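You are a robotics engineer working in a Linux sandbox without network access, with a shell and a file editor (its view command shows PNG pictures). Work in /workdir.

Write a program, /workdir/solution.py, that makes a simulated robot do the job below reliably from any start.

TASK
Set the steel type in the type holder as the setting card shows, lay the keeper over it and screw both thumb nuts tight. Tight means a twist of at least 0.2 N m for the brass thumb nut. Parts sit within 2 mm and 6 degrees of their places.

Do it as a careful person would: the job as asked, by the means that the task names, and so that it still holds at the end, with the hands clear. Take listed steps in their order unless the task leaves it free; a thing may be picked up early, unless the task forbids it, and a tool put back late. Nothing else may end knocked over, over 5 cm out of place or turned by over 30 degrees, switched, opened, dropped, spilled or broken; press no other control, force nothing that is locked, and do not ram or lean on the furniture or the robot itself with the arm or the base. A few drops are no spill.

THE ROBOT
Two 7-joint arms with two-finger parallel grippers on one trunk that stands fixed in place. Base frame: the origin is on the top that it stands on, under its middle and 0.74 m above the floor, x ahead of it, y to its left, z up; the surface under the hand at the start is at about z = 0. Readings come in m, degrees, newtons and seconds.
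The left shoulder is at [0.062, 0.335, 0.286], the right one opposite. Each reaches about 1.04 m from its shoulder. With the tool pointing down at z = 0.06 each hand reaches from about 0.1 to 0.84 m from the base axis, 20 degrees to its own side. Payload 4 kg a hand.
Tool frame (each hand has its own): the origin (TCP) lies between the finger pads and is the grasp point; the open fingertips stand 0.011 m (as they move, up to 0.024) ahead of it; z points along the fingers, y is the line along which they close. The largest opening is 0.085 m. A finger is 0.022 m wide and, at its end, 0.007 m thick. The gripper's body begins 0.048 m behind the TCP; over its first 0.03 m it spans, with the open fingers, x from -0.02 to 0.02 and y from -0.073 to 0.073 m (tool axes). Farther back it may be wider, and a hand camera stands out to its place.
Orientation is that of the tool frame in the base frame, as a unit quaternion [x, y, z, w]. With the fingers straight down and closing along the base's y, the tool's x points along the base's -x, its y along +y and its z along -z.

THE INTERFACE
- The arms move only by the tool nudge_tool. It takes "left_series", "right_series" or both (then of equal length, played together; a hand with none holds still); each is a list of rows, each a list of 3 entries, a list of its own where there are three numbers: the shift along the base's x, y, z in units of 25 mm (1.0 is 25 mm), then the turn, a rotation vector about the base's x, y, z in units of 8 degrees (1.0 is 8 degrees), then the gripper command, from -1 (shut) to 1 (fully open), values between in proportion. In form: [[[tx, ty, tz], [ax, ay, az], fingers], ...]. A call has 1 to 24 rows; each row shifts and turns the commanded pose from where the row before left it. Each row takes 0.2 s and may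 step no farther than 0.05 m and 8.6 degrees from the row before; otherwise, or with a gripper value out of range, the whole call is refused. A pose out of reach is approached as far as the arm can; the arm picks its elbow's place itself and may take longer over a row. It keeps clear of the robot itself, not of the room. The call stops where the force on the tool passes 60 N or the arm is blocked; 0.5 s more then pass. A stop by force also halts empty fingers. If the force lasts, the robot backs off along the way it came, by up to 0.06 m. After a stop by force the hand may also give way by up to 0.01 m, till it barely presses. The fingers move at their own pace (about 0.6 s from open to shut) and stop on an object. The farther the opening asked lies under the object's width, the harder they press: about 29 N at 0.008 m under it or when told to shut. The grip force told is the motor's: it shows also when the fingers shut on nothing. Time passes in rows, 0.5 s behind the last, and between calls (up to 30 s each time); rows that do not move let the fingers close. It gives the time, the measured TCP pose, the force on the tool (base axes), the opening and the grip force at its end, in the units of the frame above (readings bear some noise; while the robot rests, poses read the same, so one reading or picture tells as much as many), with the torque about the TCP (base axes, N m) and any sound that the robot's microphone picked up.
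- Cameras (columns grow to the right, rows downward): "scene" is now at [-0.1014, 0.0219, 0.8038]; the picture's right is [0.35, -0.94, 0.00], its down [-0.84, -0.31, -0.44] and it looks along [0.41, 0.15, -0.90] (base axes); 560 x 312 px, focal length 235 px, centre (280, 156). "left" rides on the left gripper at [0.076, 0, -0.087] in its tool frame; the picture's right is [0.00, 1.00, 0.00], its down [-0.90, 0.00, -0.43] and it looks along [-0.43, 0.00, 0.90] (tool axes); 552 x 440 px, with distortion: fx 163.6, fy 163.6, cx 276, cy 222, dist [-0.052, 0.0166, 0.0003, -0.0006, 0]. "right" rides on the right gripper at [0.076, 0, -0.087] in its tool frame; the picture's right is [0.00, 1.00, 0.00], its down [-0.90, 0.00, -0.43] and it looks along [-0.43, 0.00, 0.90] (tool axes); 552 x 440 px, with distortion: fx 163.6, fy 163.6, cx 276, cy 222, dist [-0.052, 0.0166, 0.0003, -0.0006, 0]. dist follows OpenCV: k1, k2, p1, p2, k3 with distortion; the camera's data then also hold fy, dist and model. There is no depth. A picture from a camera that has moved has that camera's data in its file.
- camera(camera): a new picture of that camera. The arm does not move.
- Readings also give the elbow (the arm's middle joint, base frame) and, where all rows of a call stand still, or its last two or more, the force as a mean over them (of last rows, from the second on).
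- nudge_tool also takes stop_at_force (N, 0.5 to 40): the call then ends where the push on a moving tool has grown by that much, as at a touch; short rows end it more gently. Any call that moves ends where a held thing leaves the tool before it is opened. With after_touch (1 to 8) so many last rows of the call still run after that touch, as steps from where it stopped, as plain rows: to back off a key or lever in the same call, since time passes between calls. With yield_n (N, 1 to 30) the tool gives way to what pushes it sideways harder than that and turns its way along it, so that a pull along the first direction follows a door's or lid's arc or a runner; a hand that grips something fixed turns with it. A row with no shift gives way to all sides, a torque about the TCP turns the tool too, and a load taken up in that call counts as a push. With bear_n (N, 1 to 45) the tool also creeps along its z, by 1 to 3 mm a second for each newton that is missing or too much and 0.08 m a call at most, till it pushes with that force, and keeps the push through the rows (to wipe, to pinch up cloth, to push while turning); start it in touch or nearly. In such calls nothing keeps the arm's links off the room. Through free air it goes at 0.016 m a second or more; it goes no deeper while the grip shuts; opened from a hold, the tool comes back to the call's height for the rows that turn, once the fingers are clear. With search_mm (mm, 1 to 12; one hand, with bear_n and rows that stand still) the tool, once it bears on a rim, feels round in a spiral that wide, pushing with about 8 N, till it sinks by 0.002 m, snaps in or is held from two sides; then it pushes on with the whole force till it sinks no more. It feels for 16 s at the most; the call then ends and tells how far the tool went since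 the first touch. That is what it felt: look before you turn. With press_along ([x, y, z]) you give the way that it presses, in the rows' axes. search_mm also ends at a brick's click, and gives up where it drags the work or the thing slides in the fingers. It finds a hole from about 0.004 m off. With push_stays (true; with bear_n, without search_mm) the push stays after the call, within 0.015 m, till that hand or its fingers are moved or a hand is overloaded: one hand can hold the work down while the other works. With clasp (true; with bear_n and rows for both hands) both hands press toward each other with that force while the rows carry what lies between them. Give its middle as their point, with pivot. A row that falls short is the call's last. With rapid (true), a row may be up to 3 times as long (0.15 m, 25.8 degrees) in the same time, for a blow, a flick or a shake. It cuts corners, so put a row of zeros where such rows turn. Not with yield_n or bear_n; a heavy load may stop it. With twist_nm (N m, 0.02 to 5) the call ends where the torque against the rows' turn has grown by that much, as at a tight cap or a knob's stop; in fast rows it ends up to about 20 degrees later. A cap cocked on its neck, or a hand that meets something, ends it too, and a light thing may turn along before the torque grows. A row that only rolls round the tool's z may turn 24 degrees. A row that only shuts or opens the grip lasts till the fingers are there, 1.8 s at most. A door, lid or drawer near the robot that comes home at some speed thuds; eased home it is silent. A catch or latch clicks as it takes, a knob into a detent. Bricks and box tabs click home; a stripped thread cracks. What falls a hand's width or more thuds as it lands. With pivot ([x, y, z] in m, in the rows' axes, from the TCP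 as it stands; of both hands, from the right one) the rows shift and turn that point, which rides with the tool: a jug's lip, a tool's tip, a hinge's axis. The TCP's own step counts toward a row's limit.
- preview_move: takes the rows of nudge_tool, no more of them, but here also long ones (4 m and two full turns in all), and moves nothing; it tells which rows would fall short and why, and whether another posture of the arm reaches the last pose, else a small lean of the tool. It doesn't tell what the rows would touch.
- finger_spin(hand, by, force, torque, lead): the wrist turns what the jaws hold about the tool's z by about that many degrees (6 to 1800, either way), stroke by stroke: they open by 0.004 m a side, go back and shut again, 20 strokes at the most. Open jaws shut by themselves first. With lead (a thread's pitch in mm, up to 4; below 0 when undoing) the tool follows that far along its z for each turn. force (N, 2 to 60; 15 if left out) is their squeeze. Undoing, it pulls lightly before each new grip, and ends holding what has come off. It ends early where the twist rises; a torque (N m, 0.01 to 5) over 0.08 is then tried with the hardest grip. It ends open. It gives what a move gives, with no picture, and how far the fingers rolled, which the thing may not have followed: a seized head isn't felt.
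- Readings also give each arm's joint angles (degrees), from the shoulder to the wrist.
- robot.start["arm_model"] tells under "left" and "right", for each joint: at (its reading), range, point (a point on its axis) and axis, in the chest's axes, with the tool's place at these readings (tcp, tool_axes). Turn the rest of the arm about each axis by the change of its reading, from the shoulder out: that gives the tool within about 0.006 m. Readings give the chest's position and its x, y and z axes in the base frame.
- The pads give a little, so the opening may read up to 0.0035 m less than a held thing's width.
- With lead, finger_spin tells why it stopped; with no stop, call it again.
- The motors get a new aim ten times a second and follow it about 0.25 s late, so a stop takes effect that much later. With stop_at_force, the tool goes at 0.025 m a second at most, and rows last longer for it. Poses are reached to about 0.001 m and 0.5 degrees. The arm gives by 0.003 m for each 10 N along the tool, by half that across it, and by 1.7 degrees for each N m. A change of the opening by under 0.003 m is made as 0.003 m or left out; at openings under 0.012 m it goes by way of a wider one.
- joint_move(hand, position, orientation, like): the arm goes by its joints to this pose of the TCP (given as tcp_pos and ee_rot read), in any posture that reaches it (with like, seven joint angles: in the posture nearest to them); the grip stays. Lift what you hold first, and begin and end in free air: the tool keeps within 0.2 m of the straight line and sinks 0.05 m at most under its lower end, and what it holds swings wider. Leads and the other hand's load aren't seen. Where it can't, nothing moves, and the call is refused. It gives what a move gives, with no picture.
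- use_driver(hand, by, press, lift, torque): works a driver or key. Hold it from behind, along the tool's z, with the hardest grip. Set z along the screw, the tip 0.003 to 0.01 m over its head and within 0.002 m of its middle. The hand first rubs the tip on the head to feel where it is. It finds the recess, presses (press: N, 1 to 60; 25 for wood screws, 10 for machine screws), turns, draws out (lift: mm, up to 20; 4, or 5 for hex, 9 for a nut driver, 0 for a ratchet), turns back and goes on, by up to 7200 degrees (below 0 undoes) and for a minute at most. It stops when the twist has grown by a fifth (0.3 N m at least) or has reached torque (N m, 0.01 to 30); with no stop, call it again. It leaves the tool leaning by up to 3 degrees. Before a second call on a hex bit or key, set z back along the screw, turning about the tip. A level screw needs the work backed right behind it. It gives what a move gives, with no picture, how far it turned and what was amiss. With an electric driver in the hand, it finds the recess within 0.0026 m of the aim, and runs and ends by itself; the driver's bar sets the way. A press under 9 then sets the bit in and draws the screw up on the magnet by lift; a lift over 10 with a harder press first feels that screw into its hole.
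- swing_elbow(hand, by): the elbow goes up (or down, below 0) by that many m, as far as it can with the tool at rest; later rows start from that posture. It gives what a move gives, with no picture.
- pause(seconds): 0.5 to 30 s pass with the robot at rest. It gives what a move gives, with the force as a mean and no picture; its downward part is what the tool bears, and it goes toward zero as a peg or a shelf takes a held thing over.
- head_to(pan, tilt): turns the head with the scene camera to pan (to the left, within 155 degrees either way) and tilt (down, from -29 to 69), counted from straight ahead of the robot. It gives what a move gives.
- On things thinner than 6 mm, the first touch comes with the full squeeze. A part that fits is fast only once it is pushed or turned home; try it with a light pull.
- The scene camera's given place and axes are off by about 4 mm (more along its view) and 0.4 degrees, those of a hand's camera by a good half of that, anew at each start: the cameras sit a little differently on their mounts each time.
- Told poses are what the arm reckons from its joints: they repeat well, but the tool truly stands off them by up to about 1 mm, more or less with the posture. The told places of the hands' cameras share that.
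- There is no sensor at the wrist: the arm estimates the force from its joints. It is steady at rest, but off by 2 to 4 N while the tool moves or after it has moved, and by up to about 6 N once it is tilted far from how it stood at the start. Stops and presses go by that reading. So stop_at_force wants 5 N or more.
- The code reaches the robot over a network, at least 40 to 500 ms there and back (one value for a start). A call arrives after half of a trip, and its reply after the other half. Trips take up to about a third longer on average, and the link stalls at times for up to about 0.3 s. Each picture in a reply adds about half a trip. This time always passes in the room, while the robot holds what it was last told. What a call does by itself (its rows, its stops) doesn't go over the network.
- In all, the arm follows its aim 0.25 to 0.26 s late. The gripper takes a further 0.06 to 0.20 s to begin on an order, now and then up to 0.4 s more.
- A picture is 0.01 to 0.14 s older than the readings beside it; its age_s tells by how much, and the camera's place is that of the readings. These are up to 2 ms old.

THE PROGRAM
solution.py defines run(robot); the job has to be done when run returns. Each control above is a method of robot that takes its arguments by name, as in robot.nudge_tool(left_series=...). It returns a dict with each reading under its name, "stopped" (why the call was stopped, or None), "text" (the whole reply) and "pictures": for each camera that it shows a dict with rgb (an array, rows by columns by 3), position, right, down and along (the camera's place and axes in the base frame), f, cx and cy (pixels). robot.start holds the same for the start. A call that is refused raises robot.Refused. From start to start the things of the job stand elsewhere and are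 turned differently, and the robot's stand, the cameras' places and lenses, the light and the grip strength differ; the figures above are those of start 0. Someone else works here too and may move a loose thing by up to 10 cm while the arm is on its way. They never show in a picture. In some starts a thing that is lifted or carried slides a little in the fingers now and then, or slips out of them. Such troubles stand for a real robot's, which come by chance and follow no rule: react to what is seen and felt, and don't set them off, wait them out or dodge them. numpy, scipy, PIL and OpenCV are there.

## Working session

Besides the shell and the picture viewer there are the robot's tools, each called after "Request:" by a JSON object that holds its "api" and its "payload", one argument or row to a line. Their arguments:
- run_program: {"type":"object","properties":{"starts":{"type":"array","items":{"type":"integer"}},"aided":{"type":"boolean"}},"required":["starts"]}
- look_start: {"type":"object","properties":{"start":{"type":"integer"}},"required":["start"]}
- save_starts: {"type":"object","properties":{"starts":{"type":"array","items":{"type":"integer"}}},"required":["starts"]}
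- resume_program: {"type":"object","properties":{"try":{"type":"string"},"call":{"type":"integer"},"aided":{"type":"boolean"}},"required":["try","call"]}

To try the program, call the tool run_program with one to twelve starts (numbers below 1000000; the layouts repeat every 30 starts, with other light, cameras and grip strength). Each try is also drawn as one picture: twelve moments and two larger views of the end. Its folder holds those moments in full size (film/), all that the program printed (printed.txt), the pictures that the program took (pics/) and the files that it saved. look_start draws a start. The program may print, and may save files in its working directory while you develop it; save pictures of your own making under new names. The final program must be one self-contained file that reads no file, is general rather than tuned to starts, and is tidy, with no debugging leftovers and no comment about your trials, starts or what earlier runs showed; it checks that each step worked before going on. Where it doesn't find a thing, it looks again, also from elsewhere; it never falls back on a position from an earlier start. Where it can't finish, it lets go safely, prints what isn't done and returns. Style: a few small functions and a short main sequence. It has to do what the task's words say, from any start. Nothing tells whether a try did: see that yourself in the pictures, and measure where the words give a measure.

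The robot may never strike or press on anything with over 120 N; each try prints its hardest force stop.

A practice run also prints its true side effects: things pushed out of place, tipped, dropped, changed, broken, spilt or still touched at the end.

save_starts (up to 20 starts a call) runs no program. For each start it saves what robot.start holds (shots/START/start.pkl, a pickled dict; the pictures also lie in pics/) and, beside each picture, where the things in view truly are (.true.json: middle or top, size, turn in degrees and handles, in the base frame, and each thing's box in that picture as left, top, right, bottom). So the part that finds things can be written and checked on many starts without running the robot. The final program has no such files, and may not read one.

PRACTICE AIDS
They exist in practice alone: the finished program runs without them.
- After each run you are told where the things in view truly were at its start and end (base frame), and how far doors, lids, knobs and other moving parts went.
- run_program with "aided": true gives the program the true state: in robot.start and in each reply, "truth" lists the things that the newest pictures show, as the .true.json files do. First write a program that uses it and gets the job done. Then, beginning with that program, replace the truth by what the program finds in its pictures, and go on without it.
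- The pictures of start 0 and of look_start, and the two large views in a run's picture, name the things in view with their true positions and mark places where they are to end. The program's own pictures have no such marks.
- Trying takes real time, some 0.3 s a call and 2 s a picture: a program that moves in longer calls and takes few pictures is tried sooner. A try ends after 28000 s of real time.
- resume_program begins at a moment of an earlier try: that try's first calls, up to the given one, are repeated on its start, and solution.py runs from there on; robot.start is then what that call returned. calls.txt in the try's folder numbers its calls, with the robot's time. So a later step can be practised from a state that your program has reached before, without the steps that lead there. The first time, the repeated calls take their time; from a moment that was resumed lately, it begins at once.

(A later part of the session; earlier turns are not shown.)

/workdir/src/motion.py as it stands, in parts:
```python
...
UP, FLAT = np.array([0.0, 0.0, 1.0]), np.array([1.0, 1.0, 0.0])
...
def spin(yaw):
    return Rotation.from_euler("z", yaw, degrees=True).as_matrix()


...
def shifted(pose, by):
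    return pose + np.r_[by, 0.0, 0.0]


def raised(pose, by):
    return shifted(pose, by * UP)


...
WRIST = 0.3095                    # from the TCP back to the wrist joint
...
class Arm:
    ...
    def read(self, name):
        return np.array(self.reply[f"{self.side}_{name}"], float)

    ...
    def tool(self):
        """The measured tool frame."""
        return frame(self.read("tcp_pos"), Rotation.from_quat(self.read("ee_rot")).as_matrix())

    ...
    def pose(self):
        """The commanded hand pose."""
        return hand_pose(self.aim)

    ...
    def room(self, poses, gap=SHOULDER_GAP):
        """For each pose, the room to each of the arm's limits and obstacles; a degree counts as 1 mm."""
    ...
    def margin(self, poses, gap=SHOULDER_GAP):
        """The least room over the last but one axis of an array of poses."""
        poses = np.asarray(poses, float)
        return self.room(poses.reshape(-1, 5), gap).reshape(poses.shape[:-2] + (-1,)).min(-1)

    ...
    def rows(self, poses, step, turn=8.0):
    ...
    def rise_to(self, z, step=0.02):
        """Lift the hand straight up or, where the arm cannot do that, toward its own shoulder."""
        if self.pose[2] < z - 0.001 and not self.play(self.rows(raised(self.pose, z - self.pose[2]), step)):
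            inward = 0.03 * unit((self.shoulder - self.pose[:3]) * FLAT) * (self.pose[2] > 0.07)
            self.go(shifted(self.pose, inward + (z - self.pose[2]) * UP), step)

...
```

```bash
cd /workdir; cat src/camera.py src/things.py; cat src/devlog.py; cat build.sh
```

```text
# ---------------------------------------------------------------- cameras

MOUNT_SPREAD = [0.002] * 3 + [0.2] * 3 + [0.005]


class Lens:
    """What has been learnt about one hand camera."""

    def __init__(self):
        self.mount = np.zeros(7)      # error of its told place, axes and focal length
        self.calibrated = False
        self.mat = None               # the colour in which it shows the mat


class View:
    """One picture of a hand camera, with the channels in which things stand out."""

    def __init__(self, picture, lens, tool, opening):
        self.data, self.lens, self.tool, self.opening = picture, lens, tool, opening
        self.told = frame(picture["position"], np.array([picture[k] for k in ("right", "down", "along")]).T)
        rgb = picture["rgb"].astype(np.float32)
        if lens.mat is None:
            pixels = rgb[:220].reshape(-1, 3) + 4
            greenness = pixels[:, 1] / pixels[:, 0]
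            green = pixels[greenness > np.percentile(greenness, 60)]
            lens.mat = np.median(green / green[:, 1:2], axis=0)
        red, green, blue = np.moveaxis(rgb / lens.mat, -1, 0)
        self.light, self.dark, self.warm, self.yellow = rgb.mean(-1), -rgb.mean(-1), red - green, green - blue
        red, green, blue = (np.log(cv2.GaussianBlur(colour, (0, 0), 0.7) + 6) for colour in (red, green, blue))
        self.mat = 1 - ramp(np.hypot(red - green, blue - green), 0.1, 0.17)
        self.golden = ramp(green - blue, 0.07, 0.17) * ramp(red - green, 0.1, 0.2)
        self.unlike_steel, self.blue = green + 0.4 * self.mat, 2 * (blue - green)
        self.brass = self.golden * ramp(green - blue - 0.8 * (red - green), 0.0, 0.12)
        self.pale = (1 - self.mat) * (1 - self.golden) * ramp(self.light / np.median(self.light[:220]), 0.6, 0.9)
        shade = self.light / np.median(self.light[:220][self.mat[:220] >= np.median(self.mat[:220])])
        steel = np.maximum(0.7 * ramp(shade, 0.6, 0.4), (1 - self.golden) * (1 - self.mat) * ramp(shade, 1.1, 0.85))
        self.steel = cv2.morphologyEx(steel, cv2.MORPH_CLOSE, np.ones((5, 5)))

    @property
    def origin(self):
        return moved(self.told, self.lens.mount)[:3, 3]

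    def project(self, points, mount=None):
        mount = self.lens.mount if mount is None else mount
        x, y, z = np.moveaxis(place_points(inv(moved(self.told, mount)), points), -1, 0)
        return to_pixels(self.data, x, y, z / (1 + mount[6]))

    def shows(self, pixels):
        return in_picture(self.data, pixels, self.opening)

    def sample(self, channel, pixels):
        return cv2.remap(getattr(self, channel), pixels.astype(np.float32), None, cv2.INTER_CUBIC,
                         borderMode=cv2.BORDER_REPLICATE)

    def rectify(self, channel, plane, width, depth, cell):
        """The picture as it lies on the xy plane of a frame, and where that plane is seen."""
        pixels = self.project(place_points(plane, lattice(width, depth, cell)))
        return self.sample(channel, pixels), self.shows(pixels)


def to_pixels(camera, x, y, z):
    z = np.maximum(z, 0.3 * np.hypot(x, y) + 1e-6)
    x, y = x / z, y / z
    k1, k2, p1, p2, k3 = camera["dist"]
    r = x * x + y * y
    scale = 1 + r * (k1 + r * (k2 + r * k3))
    return np.stack([camera["cx"] + camera["f"] * (x * scale + 2 * p1 * x * y + p2 * (r + 2 * x * x)),
                     camera["cy"] + camera["fy"] * (y * scale + p1 * (r + 2 * y * y) + 2 * p2 * x * y)], -1)


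def in_picture(camera, pixels, opening):
    """Whether pixels lie in the picture and are not hidden by the gripper."""
    height, width = camera["rgb"].shape[:2]
    column, row = pixels[..., 0], pixels[..., 1]
    across, ahead = abs(column - camera["cx"]) / camera["f"], (row - camera["cy"]) / camera["f"]
    gap = opening / 0.246
    free = (ahead < 0.075 + 0.55 * np.maximum(across - gap - 0.09, 0)) | ((across < gap - 0.04) & (ahead < 0.55))
    return free & (column > 4) & (column < width - 5) & (row > 4) & (row < height - 5)


def match(view, pattern, plane, cell, reach, weights=None):
    """Slide a pattern over the xy plane of a frame; returns the best likeness and the frame there."""
    extra = round(reach / cell)
    rows, columns = np.array(pattern.shape) + 2 * extra
    picture = view.rectify("light", plane, columns * cell, rows * cell, cell)[0]
    scores = cv2.matchTemplate(picture, pattern.astype(np.float32), cv2.TM_CCOEFF_NORMED, mask=weights)
    scores[~(abs(scores) < 1.01)] = 0
    row, column = np.unravel_index(scores.argmax(), scores.shape)
    return float(scores.max()), moved(plane, [(column - extra) * cell, (extra - row) * cell, 0])


# An outline is an array of rows: a point on an edge, and the direction out of the thing there.

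def rectangle(width, depth, z, corner=0.003):
    rows = []
    for size, half, way in ((width, depth / 2, [0, 1, 0]), (depth, width / 2, [1, 0, 0])):
        steps = np.linspace(-size / 2 + corner, size / 2 - corner, int(90 * np.sqrt(size)))
        for out in (np.array(way), -np.array(way)):
            rows += [np.r_[out * half + np.cross(UP, out) * s + z * UP, out] for s in steps]
    return np.array(rows)


def circle(radius, z, count=28):
    out = np.array([spin(angle)[:, 0] for angle in np.arange(count) * 360 / count])
    return np.c_[out * radius + z * UP, out]


def find_edges(view, channel, outline, where, reach):
    """Which of the outline's points show, with their edges' pixels, normals and strengths."""
    points, out = place_points(where, outline[:, :3]), outline[:, 3:] @ where[:3, :3].T
    pixels = view.project(points)
    side_shows = np.sum(unit(view.origin - points) * out, axis=1) * outline[:, 2] > 0.0008
    keep = view.shows(pixels) & ~side_shows
    if not keep.any():
        return keep, np.zeros((0, 2)), np.zeros((0, 2)), np.zeros(0)
    points, out, pixels = points[keep], out[keep], pixels[keep]
    run = unit(view.project(points + 0.001 * np.cross(where[:3, 2], out)) - pixels)
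    normal = run[:, ::-1] * [1, -1]
    normal *= np.sign(np.sum(normal * (view.project(points + 0.001 * out) - pixels), axis=1))[:, None]
    steps = np.arange(-reach - 3, reach + 3.1, 0.25)
    line = pixels[:, None] + steps[:, None] * normal[:, None]
    profile = sum(view.sample(channel, line + side * run[:, None]) for side in (-1, 0, 1)) / 3
    fall = -gaussian_filter1d(profile, 3.5, axis=1, order=1)[:, 11:-11]
    best = fall[:, 1:-1].argmax(1) + 1
    before, peak, after = (fall[np.arange(len(fall)), best + k] for k in (-1, 0, 1))
    crest = (peak > before) & (peak >= after) & (peak > 0.35)
    offset = steps[best + 11] + 0.125 * (after - before) / np.maximum(2 * peak - before - after, 1e-6)
    strength = np.where(crest, np.minimum(peak / (0.6 * np.percentile(peak, 70) + 1e-6), 1), 0) ** 2
    return keep, pixels + np.clip(offset, -reach, reach)[:, None] * normal, normal, strength


def align(views, channel, outline, where, spread, reach=5.0, held=False, calibrate=False):
    """Move a frame till its outline lies on the pictures' edges; returns it and the share that fits.

    spread tells how far the frame may be off in its own six freedoms. A held frame is given in
    the tool frame. With calibrate, the camera's mounting error is found as well.
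    """
    spread = np.r_[spread, MOUNT_SPREAD if calibrate else []]
    free = np.flatnonzero(spread)
    change = np.r_[np.zeros(6), views[0].lens.mount if calibrate else []]
    starts = [view.tool @ where if held else where for view in views]

    def misses(trial):
        mount = trial[6:] if calibrate else None
        return np.concatenate([
            np.sum((view.project(place_points(moved(start, trial), outline[keep, :3]), mount) - pixels) * normal, 1)
            for view, start, (keep, pixels, normal, _) in zip(views, starts, found)])

    for width in (reach, reach / 2, 2.0, 1.5):
        found = [find_edges(view, channel, outline, moved(start, change), width) for view, start in zip(views, starts)]
        strength = np.concatenate([edges[3] for edges in found])
        if np.count_nonzero(strength) < 6:
            return where, 0.0
        miss = misses(change)
        slopes = np.array([misses(change + 0.01 * spread * np.eye(len(spread))[i]) - miss for i in free]).T * 100
        step = np.zeros(len(free))
        for scale in (width, width / 2, width / 4, width / 4):
            weight = strength / (1 + ((miss + slopes @ step) / scale) ** 2) ** 2
            step = -np.linalg.solve(slopes.T * weight @ slopes + np.eye(len(free)),
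                                    slopes.T @ (weight * miss) + change[free] / spread[free])
        change[free] += step * spread[free]
        if calibrate:
            views[0].lens.mount = change[6:].copy()
    return moved(where, change), float(np.mean((abs(misses(change)) < 0.8) & (strength > 0.1)))


# ---------------------------------------------------------------- things on the bench
# A thing's frame lies under its middle; x runs along it, y to its back, z up.

class Shape:
    """What a kind of thing looks like: its size, its top edge and the channels that show it."""

    def __init__(self, name, size, outline, colour="golden", edge="yellow", yaws=range(-180, 0, 3),
                 least=0.55, fit=0.52):
        self.name, self.size, self.outline = name, np.array(size), outline
        self.colour, self.edge, self.yaws = colour, edge, yaws
        self.least, self.fit = least, fit      # how much of its colour and of its outline must be seen
        self.inside = outline[:, :2] - 0.005 * outline[:, 3:5]
        self.outside = outline[:, :2] + 0.009 * outline[:, 3:5]


class Thing:
    def __init__(self, shape, where, glyph=None):
        self.shape, self.where, self.glyph = shape, where, glyph

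    @property
    def place(self):
        return self.where[:3, 3]

    @property
    def middle(self):
        return place_points(self.where, self.shape.size * UP / 2)

    @property
    def upright(self):
        return self.where[2, 2] > 0.99

    @property
    def lowest(self):
        return place_points(self.where, np.r_[self.shape.outline[:, :3], self.shape.outline[:, :3] * FLAT])[:, 2].min()

    def corners(self, border=0.0):
        width, depth, height = self.shape.size + [2 * border, 2 * border, 0]
        return place_points(self.where, [[x * width / 2, y * depth / 2, height] for x in (-1, 1) for y in (-1, 1)])

    def distance(self, points):
        """How far points are from the thing's bounding box, drawn down to the bench."""
        x, y, z = np.moveaxis(place_points(inv(self.where), points), -1, 0)
        return np.max(np.stack([abs(x), abs(y), z], -1) - self.shape.size * [0.5, 0.5, 1], axis=-1)

    def bears(self, other):
        """Whether another thing's middle is over this one."""
        return self.distance(np.r_[other.middle[:2], self.middle[2]]) < 0


def turned(thing, direction, onto):
    """A thing's frame, turned about its middle so that one direction falls on another."""
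    turn = Rotation.align_vectors([onto], [direction])[0].as_matrix()
    return frame(thing.middle, turn) @ frame(-thing.middle) @ thing.where


def holder_outline():
    """The holder's top edge but for the middle of its ends, which the studs' bosses may hide."""
    sides = rectangle(0.245, 0.056, 0.0228)
    ends = [[x * 0.1225, y * v, 0.0228, x, 0, 0] for x in (-1, 1) for y in (-1, 1) for v in np.linspace(.017, .025, 6)]
    return np.r_[sides[sides[:, 4] != 0], ends]


def keeper_outline():
    """The keeper's top edge, in which the ends count as much as the long sides."""
    edge = rectangle(0.24, 0.034, 0.005, corner=0.006)
    return np.repeat(edge, np.where(edge[:, 3], 3, 1), axis=0)


HOLDER = Shape("holder", (0.245, 0.056, 0.0228), holder_outline(), "pale", "warm", fit=0.8)
BLOCK = Shape("type block", (0.135, 0.1, 0.015), rectangle(0.135, 0.1, 0.015), edge="warm", least=0.36, fit=0.7)
KEEPER = Shape("keeper", (0.24, 0.034, 0.005), keeper_outline())
NUT = Shape("nut", (0.027, 0.027, 0.016), circle(0.0135, 0.016), yaws=[0])
TYPE = Shape("type", (0.012, 0.017, 0.038), rectangle(0.012, 0.017, 0.038))
BOARD = Shape("board", (0.42, 0.3, 0.0), rectangle(0.42, 0.3, 0.0), "pale", yaws=range(-130, -49, 2), least=0.88)
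BOARD.inside = np.array([[u, 0.01] for u in np.linspace(-0.2, 0.2, 40)])       # a board is found by its foot
BOARD.outside = np.r_[BOARD.inside - [0, 0.02], [[-0.222, 0.002], [0.222, 0.002]] * 4]
BOARD_FACE = moved(np.eye(4), [0, 0, 0, 60, 0, 0])
POST, REST_PLATE, REST_BAR, HOLE = (Shape(name, size, rectangle(*size)) for name, size in (
    ("stud", (0.02, 0.02, 0.053)), ("keeper rest", (0.2, 0.044, 0.006)), ("keeper rest", (0.012, 0.044, 0.0178)),
    ("slot", (0.013, 0.018, 0.0))))

SLOTS = [[u, 0.03, 0.006] for u in (-.032, 0, .032)] + [[u, -0.03, 0.006] for u in (-.048, -.016, .016, .048)]
POCKETS = [[(i - 4.5) * 0.016, 0, 0.008] for i in range(10)]
STUDS = [[-0.105, 0, 0.053], [0.105, 0, 0.053]]
KEEPER_ON_REST, KEEPER_SEATED = 0.0178, 0.0365


def footprint(views, shape, centre, size, cell):
    """Maps of where the shape's colour stands and where the mat shows: 1 yes, -1 no, 0 unseen.

    The steeper a picture looks down on a place, the more it counts there.
    """
    planes = [frame(centre + z * UP) for z in (0, shape.size[2])]
    own = mat = count = 0
    for view in views:
        (low, seen), (high, seen_too) = (view.rectify(shape.colour, plane, *size, cell) for plane in planes)
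        seen = (seen & seen_too) * unit(view.origin - centre - lattice(*size, cell))[..., 2] ** 6
        own += seen * (2 * np.minimum(low, high) - 1)
        mat += seen * (2 * np.maximum(*(view.rectify("mat", plane, *size, cell)[0] for plane in planes)) - 1)
        count += seen
    return own / (count + 1e-6), mat / (count + 1e-6)


def search(views, shape, centre, size, count=1, cell=0.004):
    """The frames at which a shape stands out from the mat in an area, the clearest first."""
    own, mat = footprint(views, shape, centre, size, cell)
    half = int(norm(shape.outside, axis=1).max() / cell) + 1

    def share(values, points, yaw):
        columns, rows = np.round(points @ spin(yaw)[:2, :2].T / cell).astype(int).T
        kernel = np.zeros((2 * half + 1, 2 * half + 1), np.float32)
        np.add.at(kernel, (half - rows, half + columns), 1 / len(points))
        return ramp(cv2.filter2D(values.astype(np.float32), -1, kernel, borderType=cv2.BORDER_CONSTANT), -0.2, 1)

    scores = np.sqrt([share(own, shape.inside, yaw) * share(mat, shape.outside, yaw) for yaw in shape.yaws])
    places, best, found = lattice(*size, cell) + centre, cv2.GaussianBlur(scores.max(0), (3, 3), 0.6), []
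    for _ in range(count):
        at = np.unravel_index(best.argmax(), best.shape)
        yaw = shape.yaws[gaussian_filter1d(scores[:, at[0], at[1]], 0.6).argmax()]
        if best[at] > shape.least:
            found.append(flat_frame(*places[at], yaw))
        best[norm(places - places[at], axis=-1) < 1.3 * half * cell] = -1
    return found


# ======================= development only =======================
import pickle, time, traceback, sys
np.set_printoptions(precision=2, suppress=True, linewidth=220)
T0 = time.time(); LOG = []; SHOTS = []; DEV = dict(truth=[], bench=None, clock=0)
def say(*a): LOG.append(f"[{DEV['clock']:.0f}s {time.time()-T0:.0f}] " + ' '.join(str(x) for x in a))
def mm(v): return np.round(np.asarray(v) * 1000, 1).tolist()
class Proxy:
    def __init__(self, robot): self._r = robot; self.n = 0
    def __getattr__(self, name):
        f = getattr(self._r, name)
        if name in ('start', 'Refused'): return f
        def call(**k):
            r = f(**k); self.n += 1
            DEV['clock'] = r.get('clock', DEV['clock'])
            if name == 'camera': DEV['truth'] = r.get('truth') or []
            if r.get('stopped'): say('    #', self.n, name, 'STOP', r['stopped'][:110])
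            if name == 'finger_spin': say('    #', self.n, 'spin', mm(r[k['hand'] + '_tcp_pos']), r[k['hand'] + '_width'], [l for l in r['text'].split('\n') if 'rolled' in l or 'twist' in l or 'turn' in l][:3])
            if name == 'preview_move' and 'fall short' in r['text']: say('    preview:', r['text'][:300].replace('\n', ' | '))
            if name == 'nudge_tool': DEV['last'] = r
            if r.get('sound') or r.get('sounds'): say('    #', self.n, 'SOUND', r.get('sound') or r.get('sounds'))
            return r
        return call
KEY = {'holder': 'type holder', 'keeper': 'keeper', 'nut': 'thumb nut', 'type': ' type', 'type block': 'block'}
def true_of(shape, where):
    c = place_points(where, shape.size * UP / 2)
    T = [t for t in DEV['truth'] if (t['name'].endswith(' type') if shape is TYPE else KEY[shape.name] in t['name'] and 'leaflet' not in t['name'])]
    if not T: return None
    t = min(T, key=lambda t: norm(np.array(t['centre']) - c))
    return t if norm(np.array(t['centre']) - c) < .035 else None
def err(shape, where):
    t = true_of(shape, where)
    if t is None: return 'n/a'
    d = place_points(where, shape.size * UP / 2) - t['centre']
    return f"{t['name']} err {mm(d[:2] if shape is HOLDER else d)} yaw {wrap(heading(where) - t.get('yaw', 0)):.1f} tilt {t.get('tilt')}"
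def tilt(where): return round(float(np.degrees(np.arccos(np.clip(where[2, 2], -1, 1)))), 1)
def hook(name, after=None, before=None, owner=None):
    old = getattr(owner, name) if owner else globals()[name]
    def new(*a, **k):
        if before: before(*a, **k)
        r = old(*a, **k)
        if after: after(r, *a, **k)
        return r
    setattr(owner, name, new) if owner else globals().__setitem__(name, new)
def _look(v, arm):
    v.index = len(SHOTS)
    SHOTS.append(dict(tag=sys._getframe(2).f_code.co_name + '/' + sys._getframe(3).f_code.co_name, side=arm.side, pic=v.data, tcp=arm.read('tcp_pos'), rot=arm.read('ee_rot'), width=v.opening, q=arm.read('joint angles'), truth=DEV['truth'], pose=arm.pose, mount=arm.lens.mount.copy(), mat=arm.lens.mat, call=arm.robot.n))
hook('look', _look, owner=Arm)
hook('__init__', lambda r, b, robot: DEV.update(bench=b), owner=Bench)
hook('take_stock', lambda r, b, v: say('stock', r, r and [(t.shape.name, mm(t.place[:2]), round(heading(t.where))) for t in b.things], r and ('card', mm(b.card[:2, 3]), round(heading(b.card)))))
hook('calibrate', lambda r, b, arm: say('calibrated', arm.side, arm.lens.mount * [1e3, 1e3, 1e3, 1, 1, 1, 100], err(HOLDER, b.holder.where), 'shot', len(SHOTS)))
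hook('find_again', lambda r, b, t, v, *a: say('find_again', t.shape.name, r, err(t.shape, t.where), 'shot', v[0].index))
hook('read_glyphs', lambda r, v, b: say('read_glyphs', r is not None, 'shot', v.index))
def _assign(r, cost):
    L = -cost; rest = np.delete(L, r[1], axis=1)
    say('likeness', L[r], 'best spare', rest.max(1) if rest.size else None)
hook('linear_sum_assignment', _assign)
hook('approach', lambda r, b, ways: say('== call', b.robot.n, b.in_work.shape.name, r and (r.arm.side, 'pick', r.pick, 'place', r.place, 'goal', mm(r.goal[:3, 3]), 'cost', round(r.cost), 'of', len(ways), 'q', np.round(r.arm.read('joint angles')).astype(int).tolist())))
hook('confirm', lambda r, v, part: say('  confirm', None if r is None else (mm(r[:3, 3] - part.place), err(part.shape, r)), 'shot', v.index))
hook('grasp', lambda r, part, way: say('  picked w', way.arm.width))
def _pre_aim(b, arm, base, seat): DEV['held'] = arm.held
def _aim(_, b, arm, base, seat):
    held, r, part = DEV['held'], arm.held, arm.part
    say('  aim shot', len(SHOTS) - 1, 'change', mm(r[:3, 3] - held[:3, 3]), Rotation.from_matrix(r[:3, :3] @ held[:3, :3].T).as_rotvec(degrees=True), '| held', err(part.shape, arm.tool @ r), '| base', err(base.shape, base.where), 'z', mm(base.place[2]))
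hook('take_aim', _aim, _pre_aim)
hook('keeper_is_seated', lambda r, b: say('  seated', r, mm(place_points(inv(b.holder.where), b.keeper.place)), tilt(b.keeper.where), err(KEEPER, b.keeper.where), err(HOLDER, b.holder.where)))
hook('tighten', lambda r, arm: say('  tighten', r, mm(arm.pose[2])))
hook('wring', lambda r, arm, grip, roll: say('  wrung'))
hook('look_closely', lambda r, b, part, place: say('  closely at', mm(place), r, 'shot', len(SHOTS)))
hook('refine', lambda r, S, m: say('  refined', mm(r[:3, 3]), 'up', r[2, :3], 'border', S.bordered(r[None], 0), 'filled', S.filled(r[None], 0), 'views', len(S.views)), owner=Space)
hook('finds', lambda r, S, n: say('  finds', [(round(float(s), 2), mm(m[:3, 3])) for s, m in r[:3]]), owner=Space)
hook('put_down', lambda r, arm, spots: say('  put down', arm.pose))
hook('feel_round', lambda r, arm: say('  SEARCHED to', mm(arm.load_height)), owner=Arm)
hook('look_for', lambda r, b, part: say('LOOKED FOR', part.shape.name, mm(part.place), 'tilt', tilt(part.where), err(part.shape, part.where)))
def _before_feel(arm, z, *a, **k):
    if not DEV.get('aided') or not DEV.get('probe', False): return
    part, held = arm.part, arm.held; arm.look(); t = true_of(part.shape, arm.tool @ held); h = [x for x in DEV['truth'] if x['name'] == 'type holder']
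    if t and h:
        H = flat_frame(*h[0]['centre'][:2], 0, h[0]['yaw']); c = place_points(inv(H), t['centre'])
        c[0] -= {TYPE: (np.round(c[0] / .016 - .5) + .5) * .016, KEEPER: 0, NUT: .105 * np.sign(c[0])}[part.shape]
        e = arm.tool @ held; axis = H[:3, :3].T @ e[:3, 2] * part.shape.size[2] / 2
        cam = H[:3, :3].T @ arm.tool[:3, 0]
        say('  HOVER', part.shape.name, 'centre', mm(c), 'foot', mm(c - axis), 'tilt', t['tilt'], 'est', tilt(e), 'yaw', round(wrap(t['yaw'] - h[0]['yaw']), 1), 'cam', np.round(cam[:2], 1).tolist(), 'zerr', mm(place_points(e, part.shape.size * UP / 2)[2] - t['centre'][2]))
hook('feel_down', lambda r, arm, z, *a, **k: say('  felt to', mm(arm.load_height), 'F', arm.read('ft_force')), _before_feel, owner=Arm)
_fg = find_glyph
def find_glyph(view, glyph, where, reach):
    r = _fg(view, glyph, where, reach); who = sys._getframe(1).f_code.co_name
    if who not in ('<listcomp>', '<genexpr>', 'read_block'): say('     glyph', who, round(r[0], 2), mm((inv(where) @ r[1])[:2, 3]), err(TYPE, r[1]) if 'check' in who else '')
    return r
hook('find_foot', lambda r, v, where: say('     foot', round(r[0], 2), mm(place_points(inv(where), r[2]) - r[1])))
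_al = align
def align(views, channel, outline, where, spread, *a, **k):
    r = _al(views, channel, outline, where, spread, *a, **k)
    say('     align', sys._getframe(3 if sys._getframe(1).f_code.co_name == '<dictcomp>' else 1).f_code.co_name, round(r[1], 2), mm((inv(where) @ r[0])[:3, 3]), Rotation.from_matrix((inv(where) @ r[0])[:3, :3]).as_rotvec(degrees=True))
    return r
def _played(r, arm, rows, **k):
    if not r and not arm.reply['stopped']:
        say('    SHORT', arm.side, sys._getframe(3).f_code.co_name, sys._getframe(4).f_code.co_name, 'rows', len(rows), 'pose', arm.pose, 'q', arm.read('joint angles'), 'elbow', arm.read('elbow'), [l for l in arm.reply['text'].split('\n') if not l.startswith(('left_', 'right_', 'chest', 'head', 'clock'))])
hook('play', _played, owner=Arm)
_ti = Trouble.__init__
Trouble.__init__ = lambda self, *a: (say('TROUBLE', *a, 'call', DEV['bench'].robot.n), _ti(self, *a))[1]
_run = run
def run(robot):
    DEV['aided'] = bool(robot.start.get('truth'))
    try: _run(Proxy(robot))
    except Exception:
        say(traceback.format_exc()); print(traceback.format_exc()[-600:])
    finally:
        say('end'); pickle.dump(SHOTS, open('shots.pkl', 'wb')); open('log.txt', 'w').write('\n'.join(LOG) + '\n')
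#!/bin/bash
cd /workdir/src; cat motion.py camera.py things.py glyphs.py bench.py handling.py $(ls rescue.py 2>/dev/null) job.py "$@" > ../solution.py; cd ..; python3 -c "exec(compile(open('solution.py').read(),'solution.py','exec'))" && wc -l solution.py
```

```bash
cd /workdir; grep -E "TROUBLE|SHORT|LOOKED|put down|== call" runs/040_start146/log.txt | cut -c1-420 | tail -n 75 | head -n 30; cat runs/040_start146/printed.txt | tail -5
```

```text
[758s 673]     SHORT right put_down new rows 3 pose [  0.16   0.43   0.11 -76.58  12.13] q [ 76.4  69.4 -21.9  27.7  16.7  73.2  17.7] elbow [0.16 0.05 0.44] []
[761s 676]     SHORT right put_down new rows 3 pose [  0.16   0.43   0.11 -76.58  12.13] q [ 76.4  69.4 -21.9  27.7  16.7  73.2  17.7] elbow [0.16 0.05 0.44] []
[761s 676] TROUBLE the right arm does not get through call 505
[765s 680]     SHORT right put_down new rows 3 pose [  0.16   0.43   0.11 -76.58  12.13] q [ 76.4  69.4 -21.9  27.7  16.7  73.2  17.7] elbow [0.16 0.05 0.44] []
[768s 682]     SHORT right put_down new rows 4 pose [  0.16   0.43   0.11 -76.58  12.13] q [ 76.4  69.4 -21.9  27.7  16.7  73.2  17.7] elbow [0.16 0.05 0.44] []
[772s 685]     SHORT right put_down new rows 4 pose [  0.16   0.43   0.11 -76.58  12.13] q [ 76.4  69.4 -21.9  27.7  16.7  73.2  17.7] elbow [0.16 0.05 0.44] []
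[772s 685] TROUBLE the right arm does not get through call 512
[776s 688]     SHORT right put_down new rows 3 pose [  0.16   0.43   0.11 -76.58  12.13] q [ 76.4  69.4 -21.9  27.7  16.7  73.2  17.7] elbow [0.16 0.05 0.44] []
[779s 691]     SHORT right put_down new rows 4 pose [  0.16   0.43   0.11 -76.58  12.13] q [ 76.4  69.4 -21.9  27.7  16.7  73.2  17.7] elbow [0.16 0.05 0.44] []
[782s 693]     SHORT right put_down new rows 3 pose [  0.16   0.43   0.11 -76.58  12.13] q [ 76.4  69.4 -21.9  27.7  16.7  73.2  17.7] elbow [0.16 0.05 0.44] []
[782s 693] TROUBLE the right arm does not get through call 519
[787s 697]     SHORT right put_down new rows 3 pose [  0.16   0.43   0.11 -76.58  12.13] q [ 76.4  69.4 -21.9  27.7  16.7  73.2  17.7] elbow [0.16 0.05 0.44] []
[790s 699]     SHORT right put_down new rows 4 pose [  0.16   0.43   0.11 -76.58  12.13] q [ 76.4  69.4 -21.9  27.7  16.7  73.2  17.7] elbow [0.16 0.05 0.44] []
[793s 701]     SHORT right put_down new rows 3 pose [  0.16   0.43   0.11 -76.58  12.13] q [ 76.4  69.4 -21.9  27.7  16.7  73.2  17.7] elbow [0.16 0.05 0.44] []
[793s 701] TROUBLE the right arm does not get through call 526
[798s 705]     SHORT right put_down new rows 3 pose [  0.16   0.43   0.11 -76.58  12.13] q [ 76.4  69.4 -21.9  27.7  16.7  73.2  17.7] elbow [0.16 0.05 0.44] []
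[801s 707]     SHORT right put_down new rows 3 pose [  0.16   0.43   0.11 -76.58  12.13] q [ 76.4  69.4 -21.9  27.7  16.7  73.2  17.7] elbow [0.16 0.05 0.44] []
[804s 710]     SHORT right put_down new rows 4 pose [  0.16   0.43   0.11 -76.58  12.13] q [ 76.4  69.4 -21.9  27.7  16.7  73.2  17.7] elbow [0.16 0.05 0.44] []
[804s 710] TROUBLE the right arm does not get through call 533
[808s 714]     SHORT right put_down new rows 3 pose [  0.16   0.43   0.11 -76.58  12.13] q [ 76.4  69.4 -21.9  27.7  16.7  73.2  17.7] elbow [0.16 0.05 0.44] []
[812s 716]     SHORT right put_down new rows 4 pose [  0.16   0.43   0.11 -76.58  12.13] q [ 76.4  69.4 -21.9  27.7  16.7  73.2  17.7] elbow [0.16 0.05 0.44] []
[814s 719]     SHORT right put_down new rows 3 pose [  0.16   0.43   0.11 -76.58  12.13] q [ 76.4  69.4 -21.9  27.7  16.7  73.2  17.7] elbow [0.16 0.05 0.44] []
[814s 719] TROUBLE the right arm does not get through call 540
[819s 722]     SHORT right put_down new rows 3 pose [  0.16   0.43   0.11 -76.58  12.13] q [ 76.4  69.4 -21.9  27.7  16.7  73.2  17.7] elbow [0.16 0.05 0.44] []
[822s 725]     SHORT right put_down new rows 4 pose [  0.16   0.43   0.11 -76.58  12.13] q [ 76.4  69.4 -21.9  27.7  16.7  73.2  17.7] elbow [0.16 0.05 0.44] []
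[825s 727]     SHORT right put_down new rows 4 pose [  0.16   0.43   0.11 -76.58  12.13] q [ 76.4  69.4 -21.9  27.7  16.7  73.2  17.7] elbow [0.16 0.05 0.44] []
[825s 727] TROUBLE the right arm does not get through call 547
[830s 731]     SHORT right put_down new rows 3 pose [  0.16   0.43   0.11 -76.58  12.13] q [ 76.4  69.4 -21.9  27.7  16.7  73.2  17.7] elbow [0.16 0.05 0.44] []
[833s 733]     SHORT right put_down new rows 4 pose [  0.16   0.43   0.11 -76.58  12.13] q [ 76.4  69.4 -21.9  27.7  16.7  73.2  17.7] elbow [0.16 0.05 0.44] []
[836s 736]     SHORT right put_down new rows 4 pose [  0.16   0.43   0.11 -76.58  12.13] q [ 76.4  69.4 -21.9  27.7  16.7  73.2  17.7] elbow [0.16 0.05 0.44] []
Stopped: the right arm does not get through. Not done: setting the type, laying the keeper, screwing the thumb nuts tight.
The hand could not be withdrawn: the right arm does not get through.
```

```bash
cd /workdir; grep -nE "TROUBLE|SHORT|LOOKED|put down|== call|picked" runs/040_start146/log.txt | cut -c1-330 | head -n 42; sed -n 395,450p runs/040_start146/calls.txt | cut -c1-200 | head -5
```

```text
28:[128s 114] == call 76 type ('right', 'pick', array([   0.18,    0.34,    0.06, -166.93,    0.  ]), 'place', array([  0.2 ,   0.2 ,   0.06, 179.98,  -0.  ]), 'goal', [195.4, 201.7, 8.0], 'cost', 24, 'of', 19, 'q', [82, 61, 8, 40, -8, 79, -64])
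31:[136s 121]   picked w 0.012
43:[163s 150] == call 108 type ('right', 'pick', array([  0.18,  -0.06,   0.05, -61.69,   0.  ]), 'place', array([  0.2 ,   0.19,   0.05, -90.02,  -0.  ]), 'goal', [195.4, 185.7, 8.0], 'cost', 4, 'of', 43, 'q', [46, 20, -24, 129, 15, 34, 38])
46:[171s 157]   picked w 0.0168
57:[196s 185] == call 140 type ('right', 'pick', array([  0.14,  -0.1 ,   0.05, -61.69,  -4.  ]), 'place', array([  0.2 ,   0.17,   0.05, -90.12,  -4.  ]), 'goal', [195.6, 169.6, 7.7], 'cost', 14, 'of', 38, 'q', [55, 16, -23, 136, 16, 34, 27])
60:[203s 191]   picked w 0.0168
71:[228s 220] == call 172 type ('right', 'pick', array([  0.22,   0.42,   0.05, -76.93,  16.  ]), 'place', array([  0.2 ,   0.13,   0.05, -90.11,  16.  ]), 'goal', [195.4, 137.7, 7.9], 'cost', 22, 'of', 11, 'q', [71, 67, -19, 32, 11, 68, 24])
74:[235s 226]   picked w 0.0168
89:[317s 294] == call 239 type ('left', 'pick', array([   0.18,    0.37,    0.06, -166.93,  -28.  ]), 'place', array([  0.2 ,   0.12,   0.06, 179.95, -28.  ]), 'goal', [195.1, 121.7, 7.9], 'cost', 53, 'of', 5, 'q', [-4, 19, 14, 137, -2, 52, 8])
92:[325s 300]   picked w 0.012
106:[361s 339] TROUBLE a piece of type does not stand in its pocket call 269
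116:[450s 435] LOOKED FOR type [187.5, 120.7, 31.3] tilt 90.0 dash type err [0.4, 0.4, -0.7] yaw 1.2 tilt 90
117:[450s 435] == call 327 type None
118:[450s 435] == call 327 type None
119:[450s 440] == call 327 type None
120:[482s 459] == call 330 type ('right', 'pick', array([  0.21,   0.12,   0.05, -84.79,  -2.59]), 'place', array([   0.11,    0.14,    0.03, -180.  ,   -2.59]), 'goal', [110.0, 159.0, 8.5], 'cost', 22, 'of', 2065, 'q', [53, 41, -32, 93, 26, 56, 2])
121:[489s 463]   picked w 0.0379
125:[504s 476]   put down [   0.11    0.14    0.07 -179.71   -2.82]
131:[554s 531] LOOKED FOR type [110.0, 159.7, 9.0] tilt 90.0 dash type err [0.7, -0.3, -0.0] yaw 0.1 tilt 90
132:[570s 540] == call 381 type ('left', 'pick', array([  0.11,   0.13,   0.03,  89.06, -40.  ]), 'place', array([ 0.2 , -0.33,  0.03, 45.  , 50.  ]), 'goal', [190.0, -340.0, 0.0], 'cost', 79, 'of', 20, 'q', [74, 38, -14, 115, 12, 70, -5])
133:[578s 545]   picked w 0.0125
137:[594s 560]   put down [ 0.2  -0.33  0.08 45.01 49.8 ]
143:[658s 604] LOOKED FOR type [190.0, -340.0, 0.0] tilt 0.0 dash type err [-1.0, 1.0, 0.0] yaw 0.0 tilt 0
145:[676s 614] == call 445 type ('left', 'pick', array([  0.19,  -0.34,   0.04, 135.  ,   0.  ]), 'place', array([  0.2 ,   0.12,   0.05, -89.97,  -0.  ]), 'goal', [196.1, 123.6, 7.8], 'cost', 20, 'of', 17, 'q', [74, 64, -17, 37, 15, 80, -39])
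148:[684s 619]   picked w 0.0168
159:[731s 653] == call 483 type ('right', 'pick', array([  0.16,   0.43,   0.05, -76.93,  12.  ]), 'place', array([  0.2 ,   0.1 ,   0.05, -90.05,  12.  ]), 'goal', [195.7, 107.3, 7.7], 'cost', 18, 'of', 8, 'q', [76, 70, -22, 27, 17, 74, 18])
162:[740s 659]   picked w 0.0168
163:[744s 662]     SHORT right insert fetch rows 3 pose [  0.16   0.43   0.11 -76.58  12.13] q [ 76.4  69.4 -21.9  27.7  16.7  73.2  17.7] elbow [0.16 0.05 0.44] []
164:[747s 665]     SHORT right insert fetch rows 1 pose [  0.16   0.43   0.11 -76.58  12.13] q [ 76.4  69.4 -21.9  27.7  16.7  73.2  17.7] elbow [0.16 0.05 0.44] []
165:[750s 667]     SHORT right insert fetch rows 1 pose [  0.16   0.43   0.11 -76.58  12.13] q [ 76.4  69.4 -21.9  27.7  16.7  73.2  17.7] elbow [0.16 0.05 0.44] []
166:[750s 667] TROUBLE the right arm does not get through call 498
167:[755s 671]     SHORT right put_down new rows 3 pose [  0.16   0.43   0.11 -76.58  12.13] q [ 76.4  69.4 -21.9  27.7  16.7  73.2  17.7] elbow [0.16 0.05 0.44] []
168:[758s 673]     SHORT right put_down new rows 3 pose [  0.16   0.43   0.11 -76.58  12.13] q [ 76.4  69.4 -21.9  27.7  16.7  73.2  17.7] elbow [0.16 0.05 0.44] []
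169:[761s 676]     SHORT right put_down new rows 3 pose [  0.16   0.43   0.11 -76.58  12.13] q [ 76.4  69.4 -21.9  27.7  16.7  73.2  17.7] elbow [0.16 0.05 0.44] []
170:[761s 676] TROUBLE the right arm does not get through call 505
171:[765s 680]     SHORT right put_down new rows 3 pose [  0.16   0.43   0.11 -76.58  12.13] q [ 76.4  69.4 -21.9  27.7  16.7  73.2  17.7] elbow [0.16 0.05 0.44] []
172:[768s 682]     SHORT right put_down new rows 4 pose [  0.16   0.43   0.11 -76.58  12.13] q [ 76.4  69.4 -21.9  27.7  16.7  73.2  17.7] elbow [0.16 0.05 0.44] []
173:[772s 685]     SHORT right put_down new rows 4 pose [  0.16   0.43   0.11 -76.58  12.13] q [ 76.4  69.4 -21.9  27.7  16.7  73.2  17.7] elbow [0.16 0.05 0.44] []
174:[772s 685] TROUBLE the right arm does not get through call 512
175:[776s 688]     SHORT right put_down new rows 3 pose [  0.16   0.43   0.11 -76.58  12.13] q [ 76.4  69.4 -21.9  27.7  16.7  73.2  17.7] elbow [0.16 0.05 0.44] []
176:[779s 691]     SHORT right put_down new rows 4 pose [  0.16   0.43   0.11 -76.58  12.13] q [ 76.4  69.4 -21.9  27.7  16.7  73.2  17.7] elbow [0.16 0.05 0.44] []
177:[782s 693]     SHORT right put_down new rows 3 pose [  0.16   0.43   0.11 -76.58  12.13] q [ 76.4  69.4 -21.9  27.7  16.7  73.2  17.7] elbow [0.16 0.05 0.44] []
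395 588.3 s nudge_tool
396 590.6 s nudge_tool
397 592.0 s nudge_tool
398 593.0 s nudge_tool
399 594.4 s nudge_tool
```

```bash
cd /workdir; cp -r src src_v6; sed -n 488,500p runs/040_start146/calls.txt; cat > src/stuck.py <<'EOF'


def run(robot):
    arm = Arm(robot, "right")
    arm.opening = 0.0
    np.set_printoptions(precision=3, suppress=True)
    print(arm.pose, arm.read("joint angles"))
    for by in ([0, 0, .01], [0, 0, .06], [0, -.03, .06], [0.02, 0, 0.06]):
        r = robot.preview_move(right_series=arm.rows(shifted(arm.pose, by), 0.02))
        print(by, r["text"][:400])
    try:
        arm.rise_to(0.165)
    except Trouble as t:
        print("trouble", t)
    print(arm.pose, arm.read("joint angles"))
EOF
./build.sh stuck.py
```

```text
488 736.2 s nudge_tool
489 737.4 s nudge_tool
490 738.2 s nudge_tool
491 739.1 s nudge_tool
492 740.3 s nudge_tool
493 741.7 s nudge_tool
494 743.9 s pause
495 744.7 s nudge_tool
496 746.9 s pause
497 747.7 s nudge_tool
498 749.9 s pause
499 751.5 s pause
500 752.5 s nudge_tool
1746 solution.py
```

Request:
{"api": "resume_program", "payload": {
  "try": "040_start146",
  "call": 498,
  "aided": true
}}

```text
start 146: the program ran to its end; ended at 763 s after 12 calls; force stops 0; side effects: ty left1 is still touched; picture: runs/041_start146/film.png
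truly, at the start (base frame, m): figure seven type middle [0.154, 0.431, 0.025], turned -77.0 degrees; dash type middle [0.168, 0.369, 0.025], turned -77.0 degrees; letter k type middle [0.175, 0.337, 0.025], turned -77.0 degrees; figure two type middle [0.216, 0.429, 0.025], turned -77.0 degrees; letter p type middle [0.23, 0.367, 0.025], turned -77.0 degrees; figure three type middle [0.139, -0.103, 0.025], turned -62.0 degrees; figure five type middle [0.154, -0.131, 0.025], turned -62.0 degrees; letter l type middle [0.17, -0.159, 0.025], turned -62.0 degrees; figure seven type middle [0.184, -0.06, 0.025], turned -62.0 degrees; figure four type middle [0.215, -0.116, 0.025], turned -62.0 degrees; type keeper middle [0.262, 0.176, 0.02], turned -90.0 degrees; brass thumb nut middle [0.302, 0.347, 0.008], turned -98.0 degrees; brass thumb nut middle [0.35, -0.066, 0.008], turned -63.0 degrees; setting card middle [0.496, 0.373, 0.133], turned -75.0 degrees; keeper rest middle [0.262, 0.176, 0.009], turned -90.0 degrees; letter f type middle [0.2, -0.088, 0.025], turned -62.0 degrees
truly, at the end (base frame, m): figure seven type middle [0.154, 0.431, 0.081], turned -77.0 degrees; dash type middle [0.195, 0.122, 0.027], turned -90.0 degrees; letter k type middle [0.195, 0.202, 0.027], turned -90.0 degrees; figure two type middle [0.195, 0.138, 0.027], turned -90.0 degrees; letter p type middle [0.23, 0.366, 0.025], turned -77.0 degrees; figure five type middle [0.154, -0.131, 0.025], turned -62.0 degrees; letter l type middle [0.17, -0.159, 0.025], turned -62.0 degrees; figure seven type middle [0.195, 0.186, 0.027], turned -90.0 degrees; figure four type middle [0.215, -0.116, 0.025], turned -62.0 degrees; type keeper middle [0.262, 0.176, 0.02], turned -90.0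 degrees; brass thumb nut middle [0.302, 0.347, 0.008], turned -98.0 degrees; brass thumb nut middle [0.35, -0.066, 0.008], turned -63.0 degrees; letter e type middle [0.161, 0.4, 0.025], turned -77.0 degrees; figure one type middle [0.223, 0.398, 0.025], turned -77.0 degrees; type block middle [0.194, 0.391, 0.008], turned -77.0 degrees; keeper rest middle [0.262, 0.176, 0.009], turned -90.0 degrees
[  0.155   0.426   0.107 -76.507  12.119] [ 76.4  69.4 -21.9  27.7  16.7  73.2  17.7]
[0, 0, 0.01] right hand would fall short: row 1 (row 1: the arm would meet the other arm; short by 0.01 m and 0.0 degrees; no clear posture reaches the last pose from here; it does with the tool turned by [16.0, 25.0, 4.0] degrees about the base axes)
[0, 0, 0.06] right hand would fall short: row 1, 2, 3 (row 1: the arm would meet the other arm; short by 0.02 m and 0.0 degrees; no clear posture reaches the last pose from here; it does with the tool turned by [15.0, 4.0, 0.0] degrees about the base axes)
[0, -0.03, 0.06] right hand would fall short: row 1, 2, 3, 4 (row 1: the arm would meet the other arm; short by 0.017 m and 0.0 degrees; no clear posture reaches the last pose from here; it does with the tool turned by [8.0, 13.0, 2.0] degrees about the base axes)
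[0.02, 0, 0.06] right hand would fall short: row 1, 2, 3, 4 (row 1: the arm would meet the other arm; short by 0.015 m and 0.0 degrees; no clear posture reaches the last pose from here; it does with the tool turned by [15.0, 4.0, 0.0] degrees about the base axes)
trouble the right arm does not get through
[  0.155   0.426   0.107 -76.507  12.119] [ 76.4  69.4 -21.9  27.7  16.7  73.2  17.7]
```

```bash
cd /workdir; cat > src/stuck.py <<'EOF'


def run(robot):
    arm = Arm(robot, "right")
    other = Arm(robot, "left")
    arm.opening = 0.0
    np.set_printoptions(precision=3, suppress=True)
    print(arm.pose, arm.read("joint angles"), "left", other.pose, other.read("joint angles"), other.read("elbow"))
    print("wrist", arm.pose[:3] - WRIST * arm.tool[:3, 2], arm.room(arm.pose, 0.0))
    for d in (0.03, 0.06):
        for a in range(0, 360, 45):
            by = d * spin(a)[:, 0]
            r = robot.preview_move(right_series=arm.rows([shifted(arm.pose, by), shifted(arm.pose, by + 0.03 * UP)], 0.02))
            print(d, a, r["text"][:110], round(float(arm.margin([shifted(arm.pose, by)], 0.0)), 3))
    for turn in ([10, 0], [-10, 0], [0, 10], [0, -10]):
        p = arm.pose + [0, 0, 0, *turn]
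        r = robot.preview_move(right_series=arm.rows([p, raised(p, 0.03)], 0.02))
        print(turn, r["text"][:110])
EOF
./build.sh stuck.py
```

```text
1749 solution.py
```

Request:
{"api": "resume_program", "payload": {
  "try": "040_start146",
  "call": 498,
  "aided": true
}}

```text
start 146: the program ran to its end; ended at 753 s after 20 calls; force stops 0; side effects: ty left1 is still touched; picture: runs/042_start146/film.png
truly, at the start (base frame, m): figure seven type middle [0.154, 0.431, 0.025], turned -77.0 degrees; dash type middle [0.168, 0.369, 0.025], turned -77.0 degrees; letter k type middle [0.175, 0.337, 0.025], turned -77.0 degrees; figure two type middle [0.216, 0.429, 0.025], turned -77.0 degrees; letter p type middle [0.23, 0.367, 0.025], turned -77.0 degrees; figure three type middle [0.139, -0.103, 0.025], turned -62.0 degrees; figure five type middle [0.154, -0.131, 0.025], turned -62.0 degrees; letter l type middle [0.17, -0.159, 0.025], turned -62.0 degrees; figure seven type middle [0.184, -0.06, 0.025], turned -62.0 degrees; figure four type middle [0.215, -0.116, 0.025], turned -62.0 degrees; type keeper middle [0.262, 0.176, 0.02], turned -90.0 degrees; brass thumb nut middle [0.302, 0.347, 0.008], turned -98.0 degrees; brass thumb nut middle [0.35, -0.066, 0.008], turned -63.0 degrees; setting card middle [0.496, 0.373, 0.133], turned -75.0 degrees; keeper rest middle [0.262, 0.176, 0.009], turned -90.0 degrees; letter f type middle [0.2, -0.088, 0.025], turned -62.0 degrees
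truly, at the end (base frame, m): figure seven type middle [0.154, 0.431, 0.081], turned -77.0 degrees; figure five type middle [0.154, -0.131, 0.025], turned -62.0 degrees; letter l type middle [0.17, -0.159, 0.025], turned -62.0 degrees; figure four type middle [0.215, -0.116, 0.025], turned -62.0 degrees; type keeper middle [0.262, 0.176, 0.02], turned -90.0 degrees; brass thumb nut middle [0.302, 0.347, 0.008], turned -98.0 degrees; brass thumb nut middle [0.35, -0.066, 0.008], turned -63.0 degrees; figure one type middle [0.223, 0.398, 0.025], turned -77.0 degrees; type block middle [0.194, 0.391, 0.008], turned -77.0 degrees; keeper rest middle [0.262, 0.176, 0.009], turned -90.0 degrees; type holder middle [0.195, 0.13, 0.027], turned -90.0 degrees; setting card middle [0.496, 0.373, 0.133], turned -75.0 degrees
[  0.155   0.426   0.107 -76.507  12.119] [ 76.4  69.4 -21.9  27.7  16.7  73.2  17.7] left [   0.169    0.736    0.311 -105.275   -0.161] [-51.2  16.9  32.6  87.9  -9.2  78.1   9.9] [0.134 0.432 0.687]
wrist [0.171 0.363 0.409] [[0.463 0.009 0.059 0.066 0.04  0.134 0.124 0.016   inf 0.045 0.392]]
0.03 0 every row is in reach 0.004
0.03 45 right hand would fall short: row 3 (row 3: joint 4 at its end (1 is at the shoulder); short by 0.008 m and 0.0 -0.015
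0.03 90 right hand would fall short: row 1, 2, 3, 4 (row 1: the arm would meet the other arm; short by 0.014 m and 0.0 -0.02
0.03 135 right hand would fall short: row 1, 2, 3, 4 (row 1: the arm would meet the other arm; short by 0.015 m and 0.0 -0.008
0.03 180 right hand would fall short: row 1, 2, 3, 4 (row 1: the arm would meet the other arm; short by 0.015 m and 0.0 -0.012
0.03 225 right hand would fall short: row 1, 2, 3, 4 (row 1: the arm would meet the other arm; short by 0.015 m and 0.0 -0.01
0.03 270 right hand would fall short: row 1, 2, 3, 4 (row 1: the arm would meet the robot's body; short by 0.004 m and  -0.001
0.03 315 every row is in reach 0.021
0.06 0 every row is in reach -0.002
0.06 45 right hand would fall short: row 2, 3 (row 2: joint 4 at its end (1 is at the shoulder); short by 0.011 m and  -0.039
0.06 90 right hand would fall short: row 1, 2, 3, 4, 5 (row 1: the arm would meet the other arm; short by 0.019 m and  -0.049
0.06 135 right hand would fall short: row 1, 2, 3, 4, 5 (row 1: the arm would meet the other arm; short by 0.02 m and 0 -0.027
0.06 180 right hand would fall short: row 1, 2, 3, 4, 5 (row 1: the arm would meet the other arm; short by 0.02 m and 0 -0.039
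0.06 225 right hand would fall short: row 1, 2, 3, 4, 5 (row 1: the arm would meet the other arm; short by 0.02 m and 0 -0.039
0.06 270 right hand would fall short: row 1, 2, 3, 4, 5 (row 1: the arm would meet the robot's body; short by 0.009 m a -0.015
0.06 315 every row is in reach 0.031
[10, 0] right hand would fall short: row 4 (row 4: the arm would meet the other arm; short by 0.012 m and 0.0 degrees;
[-10, 0] right hand would fall short: row 1, 2, 3, 4 (row 1: the arm would meet the other arm; short by 0.0 m and 5.0 d
[0, 10] every row is in reach
[0, -10] right hand would fall short: row 1, 2, 3, 4 (row 1: the arm would meet the other arm; short by 0.0 m and 5.0 d
```

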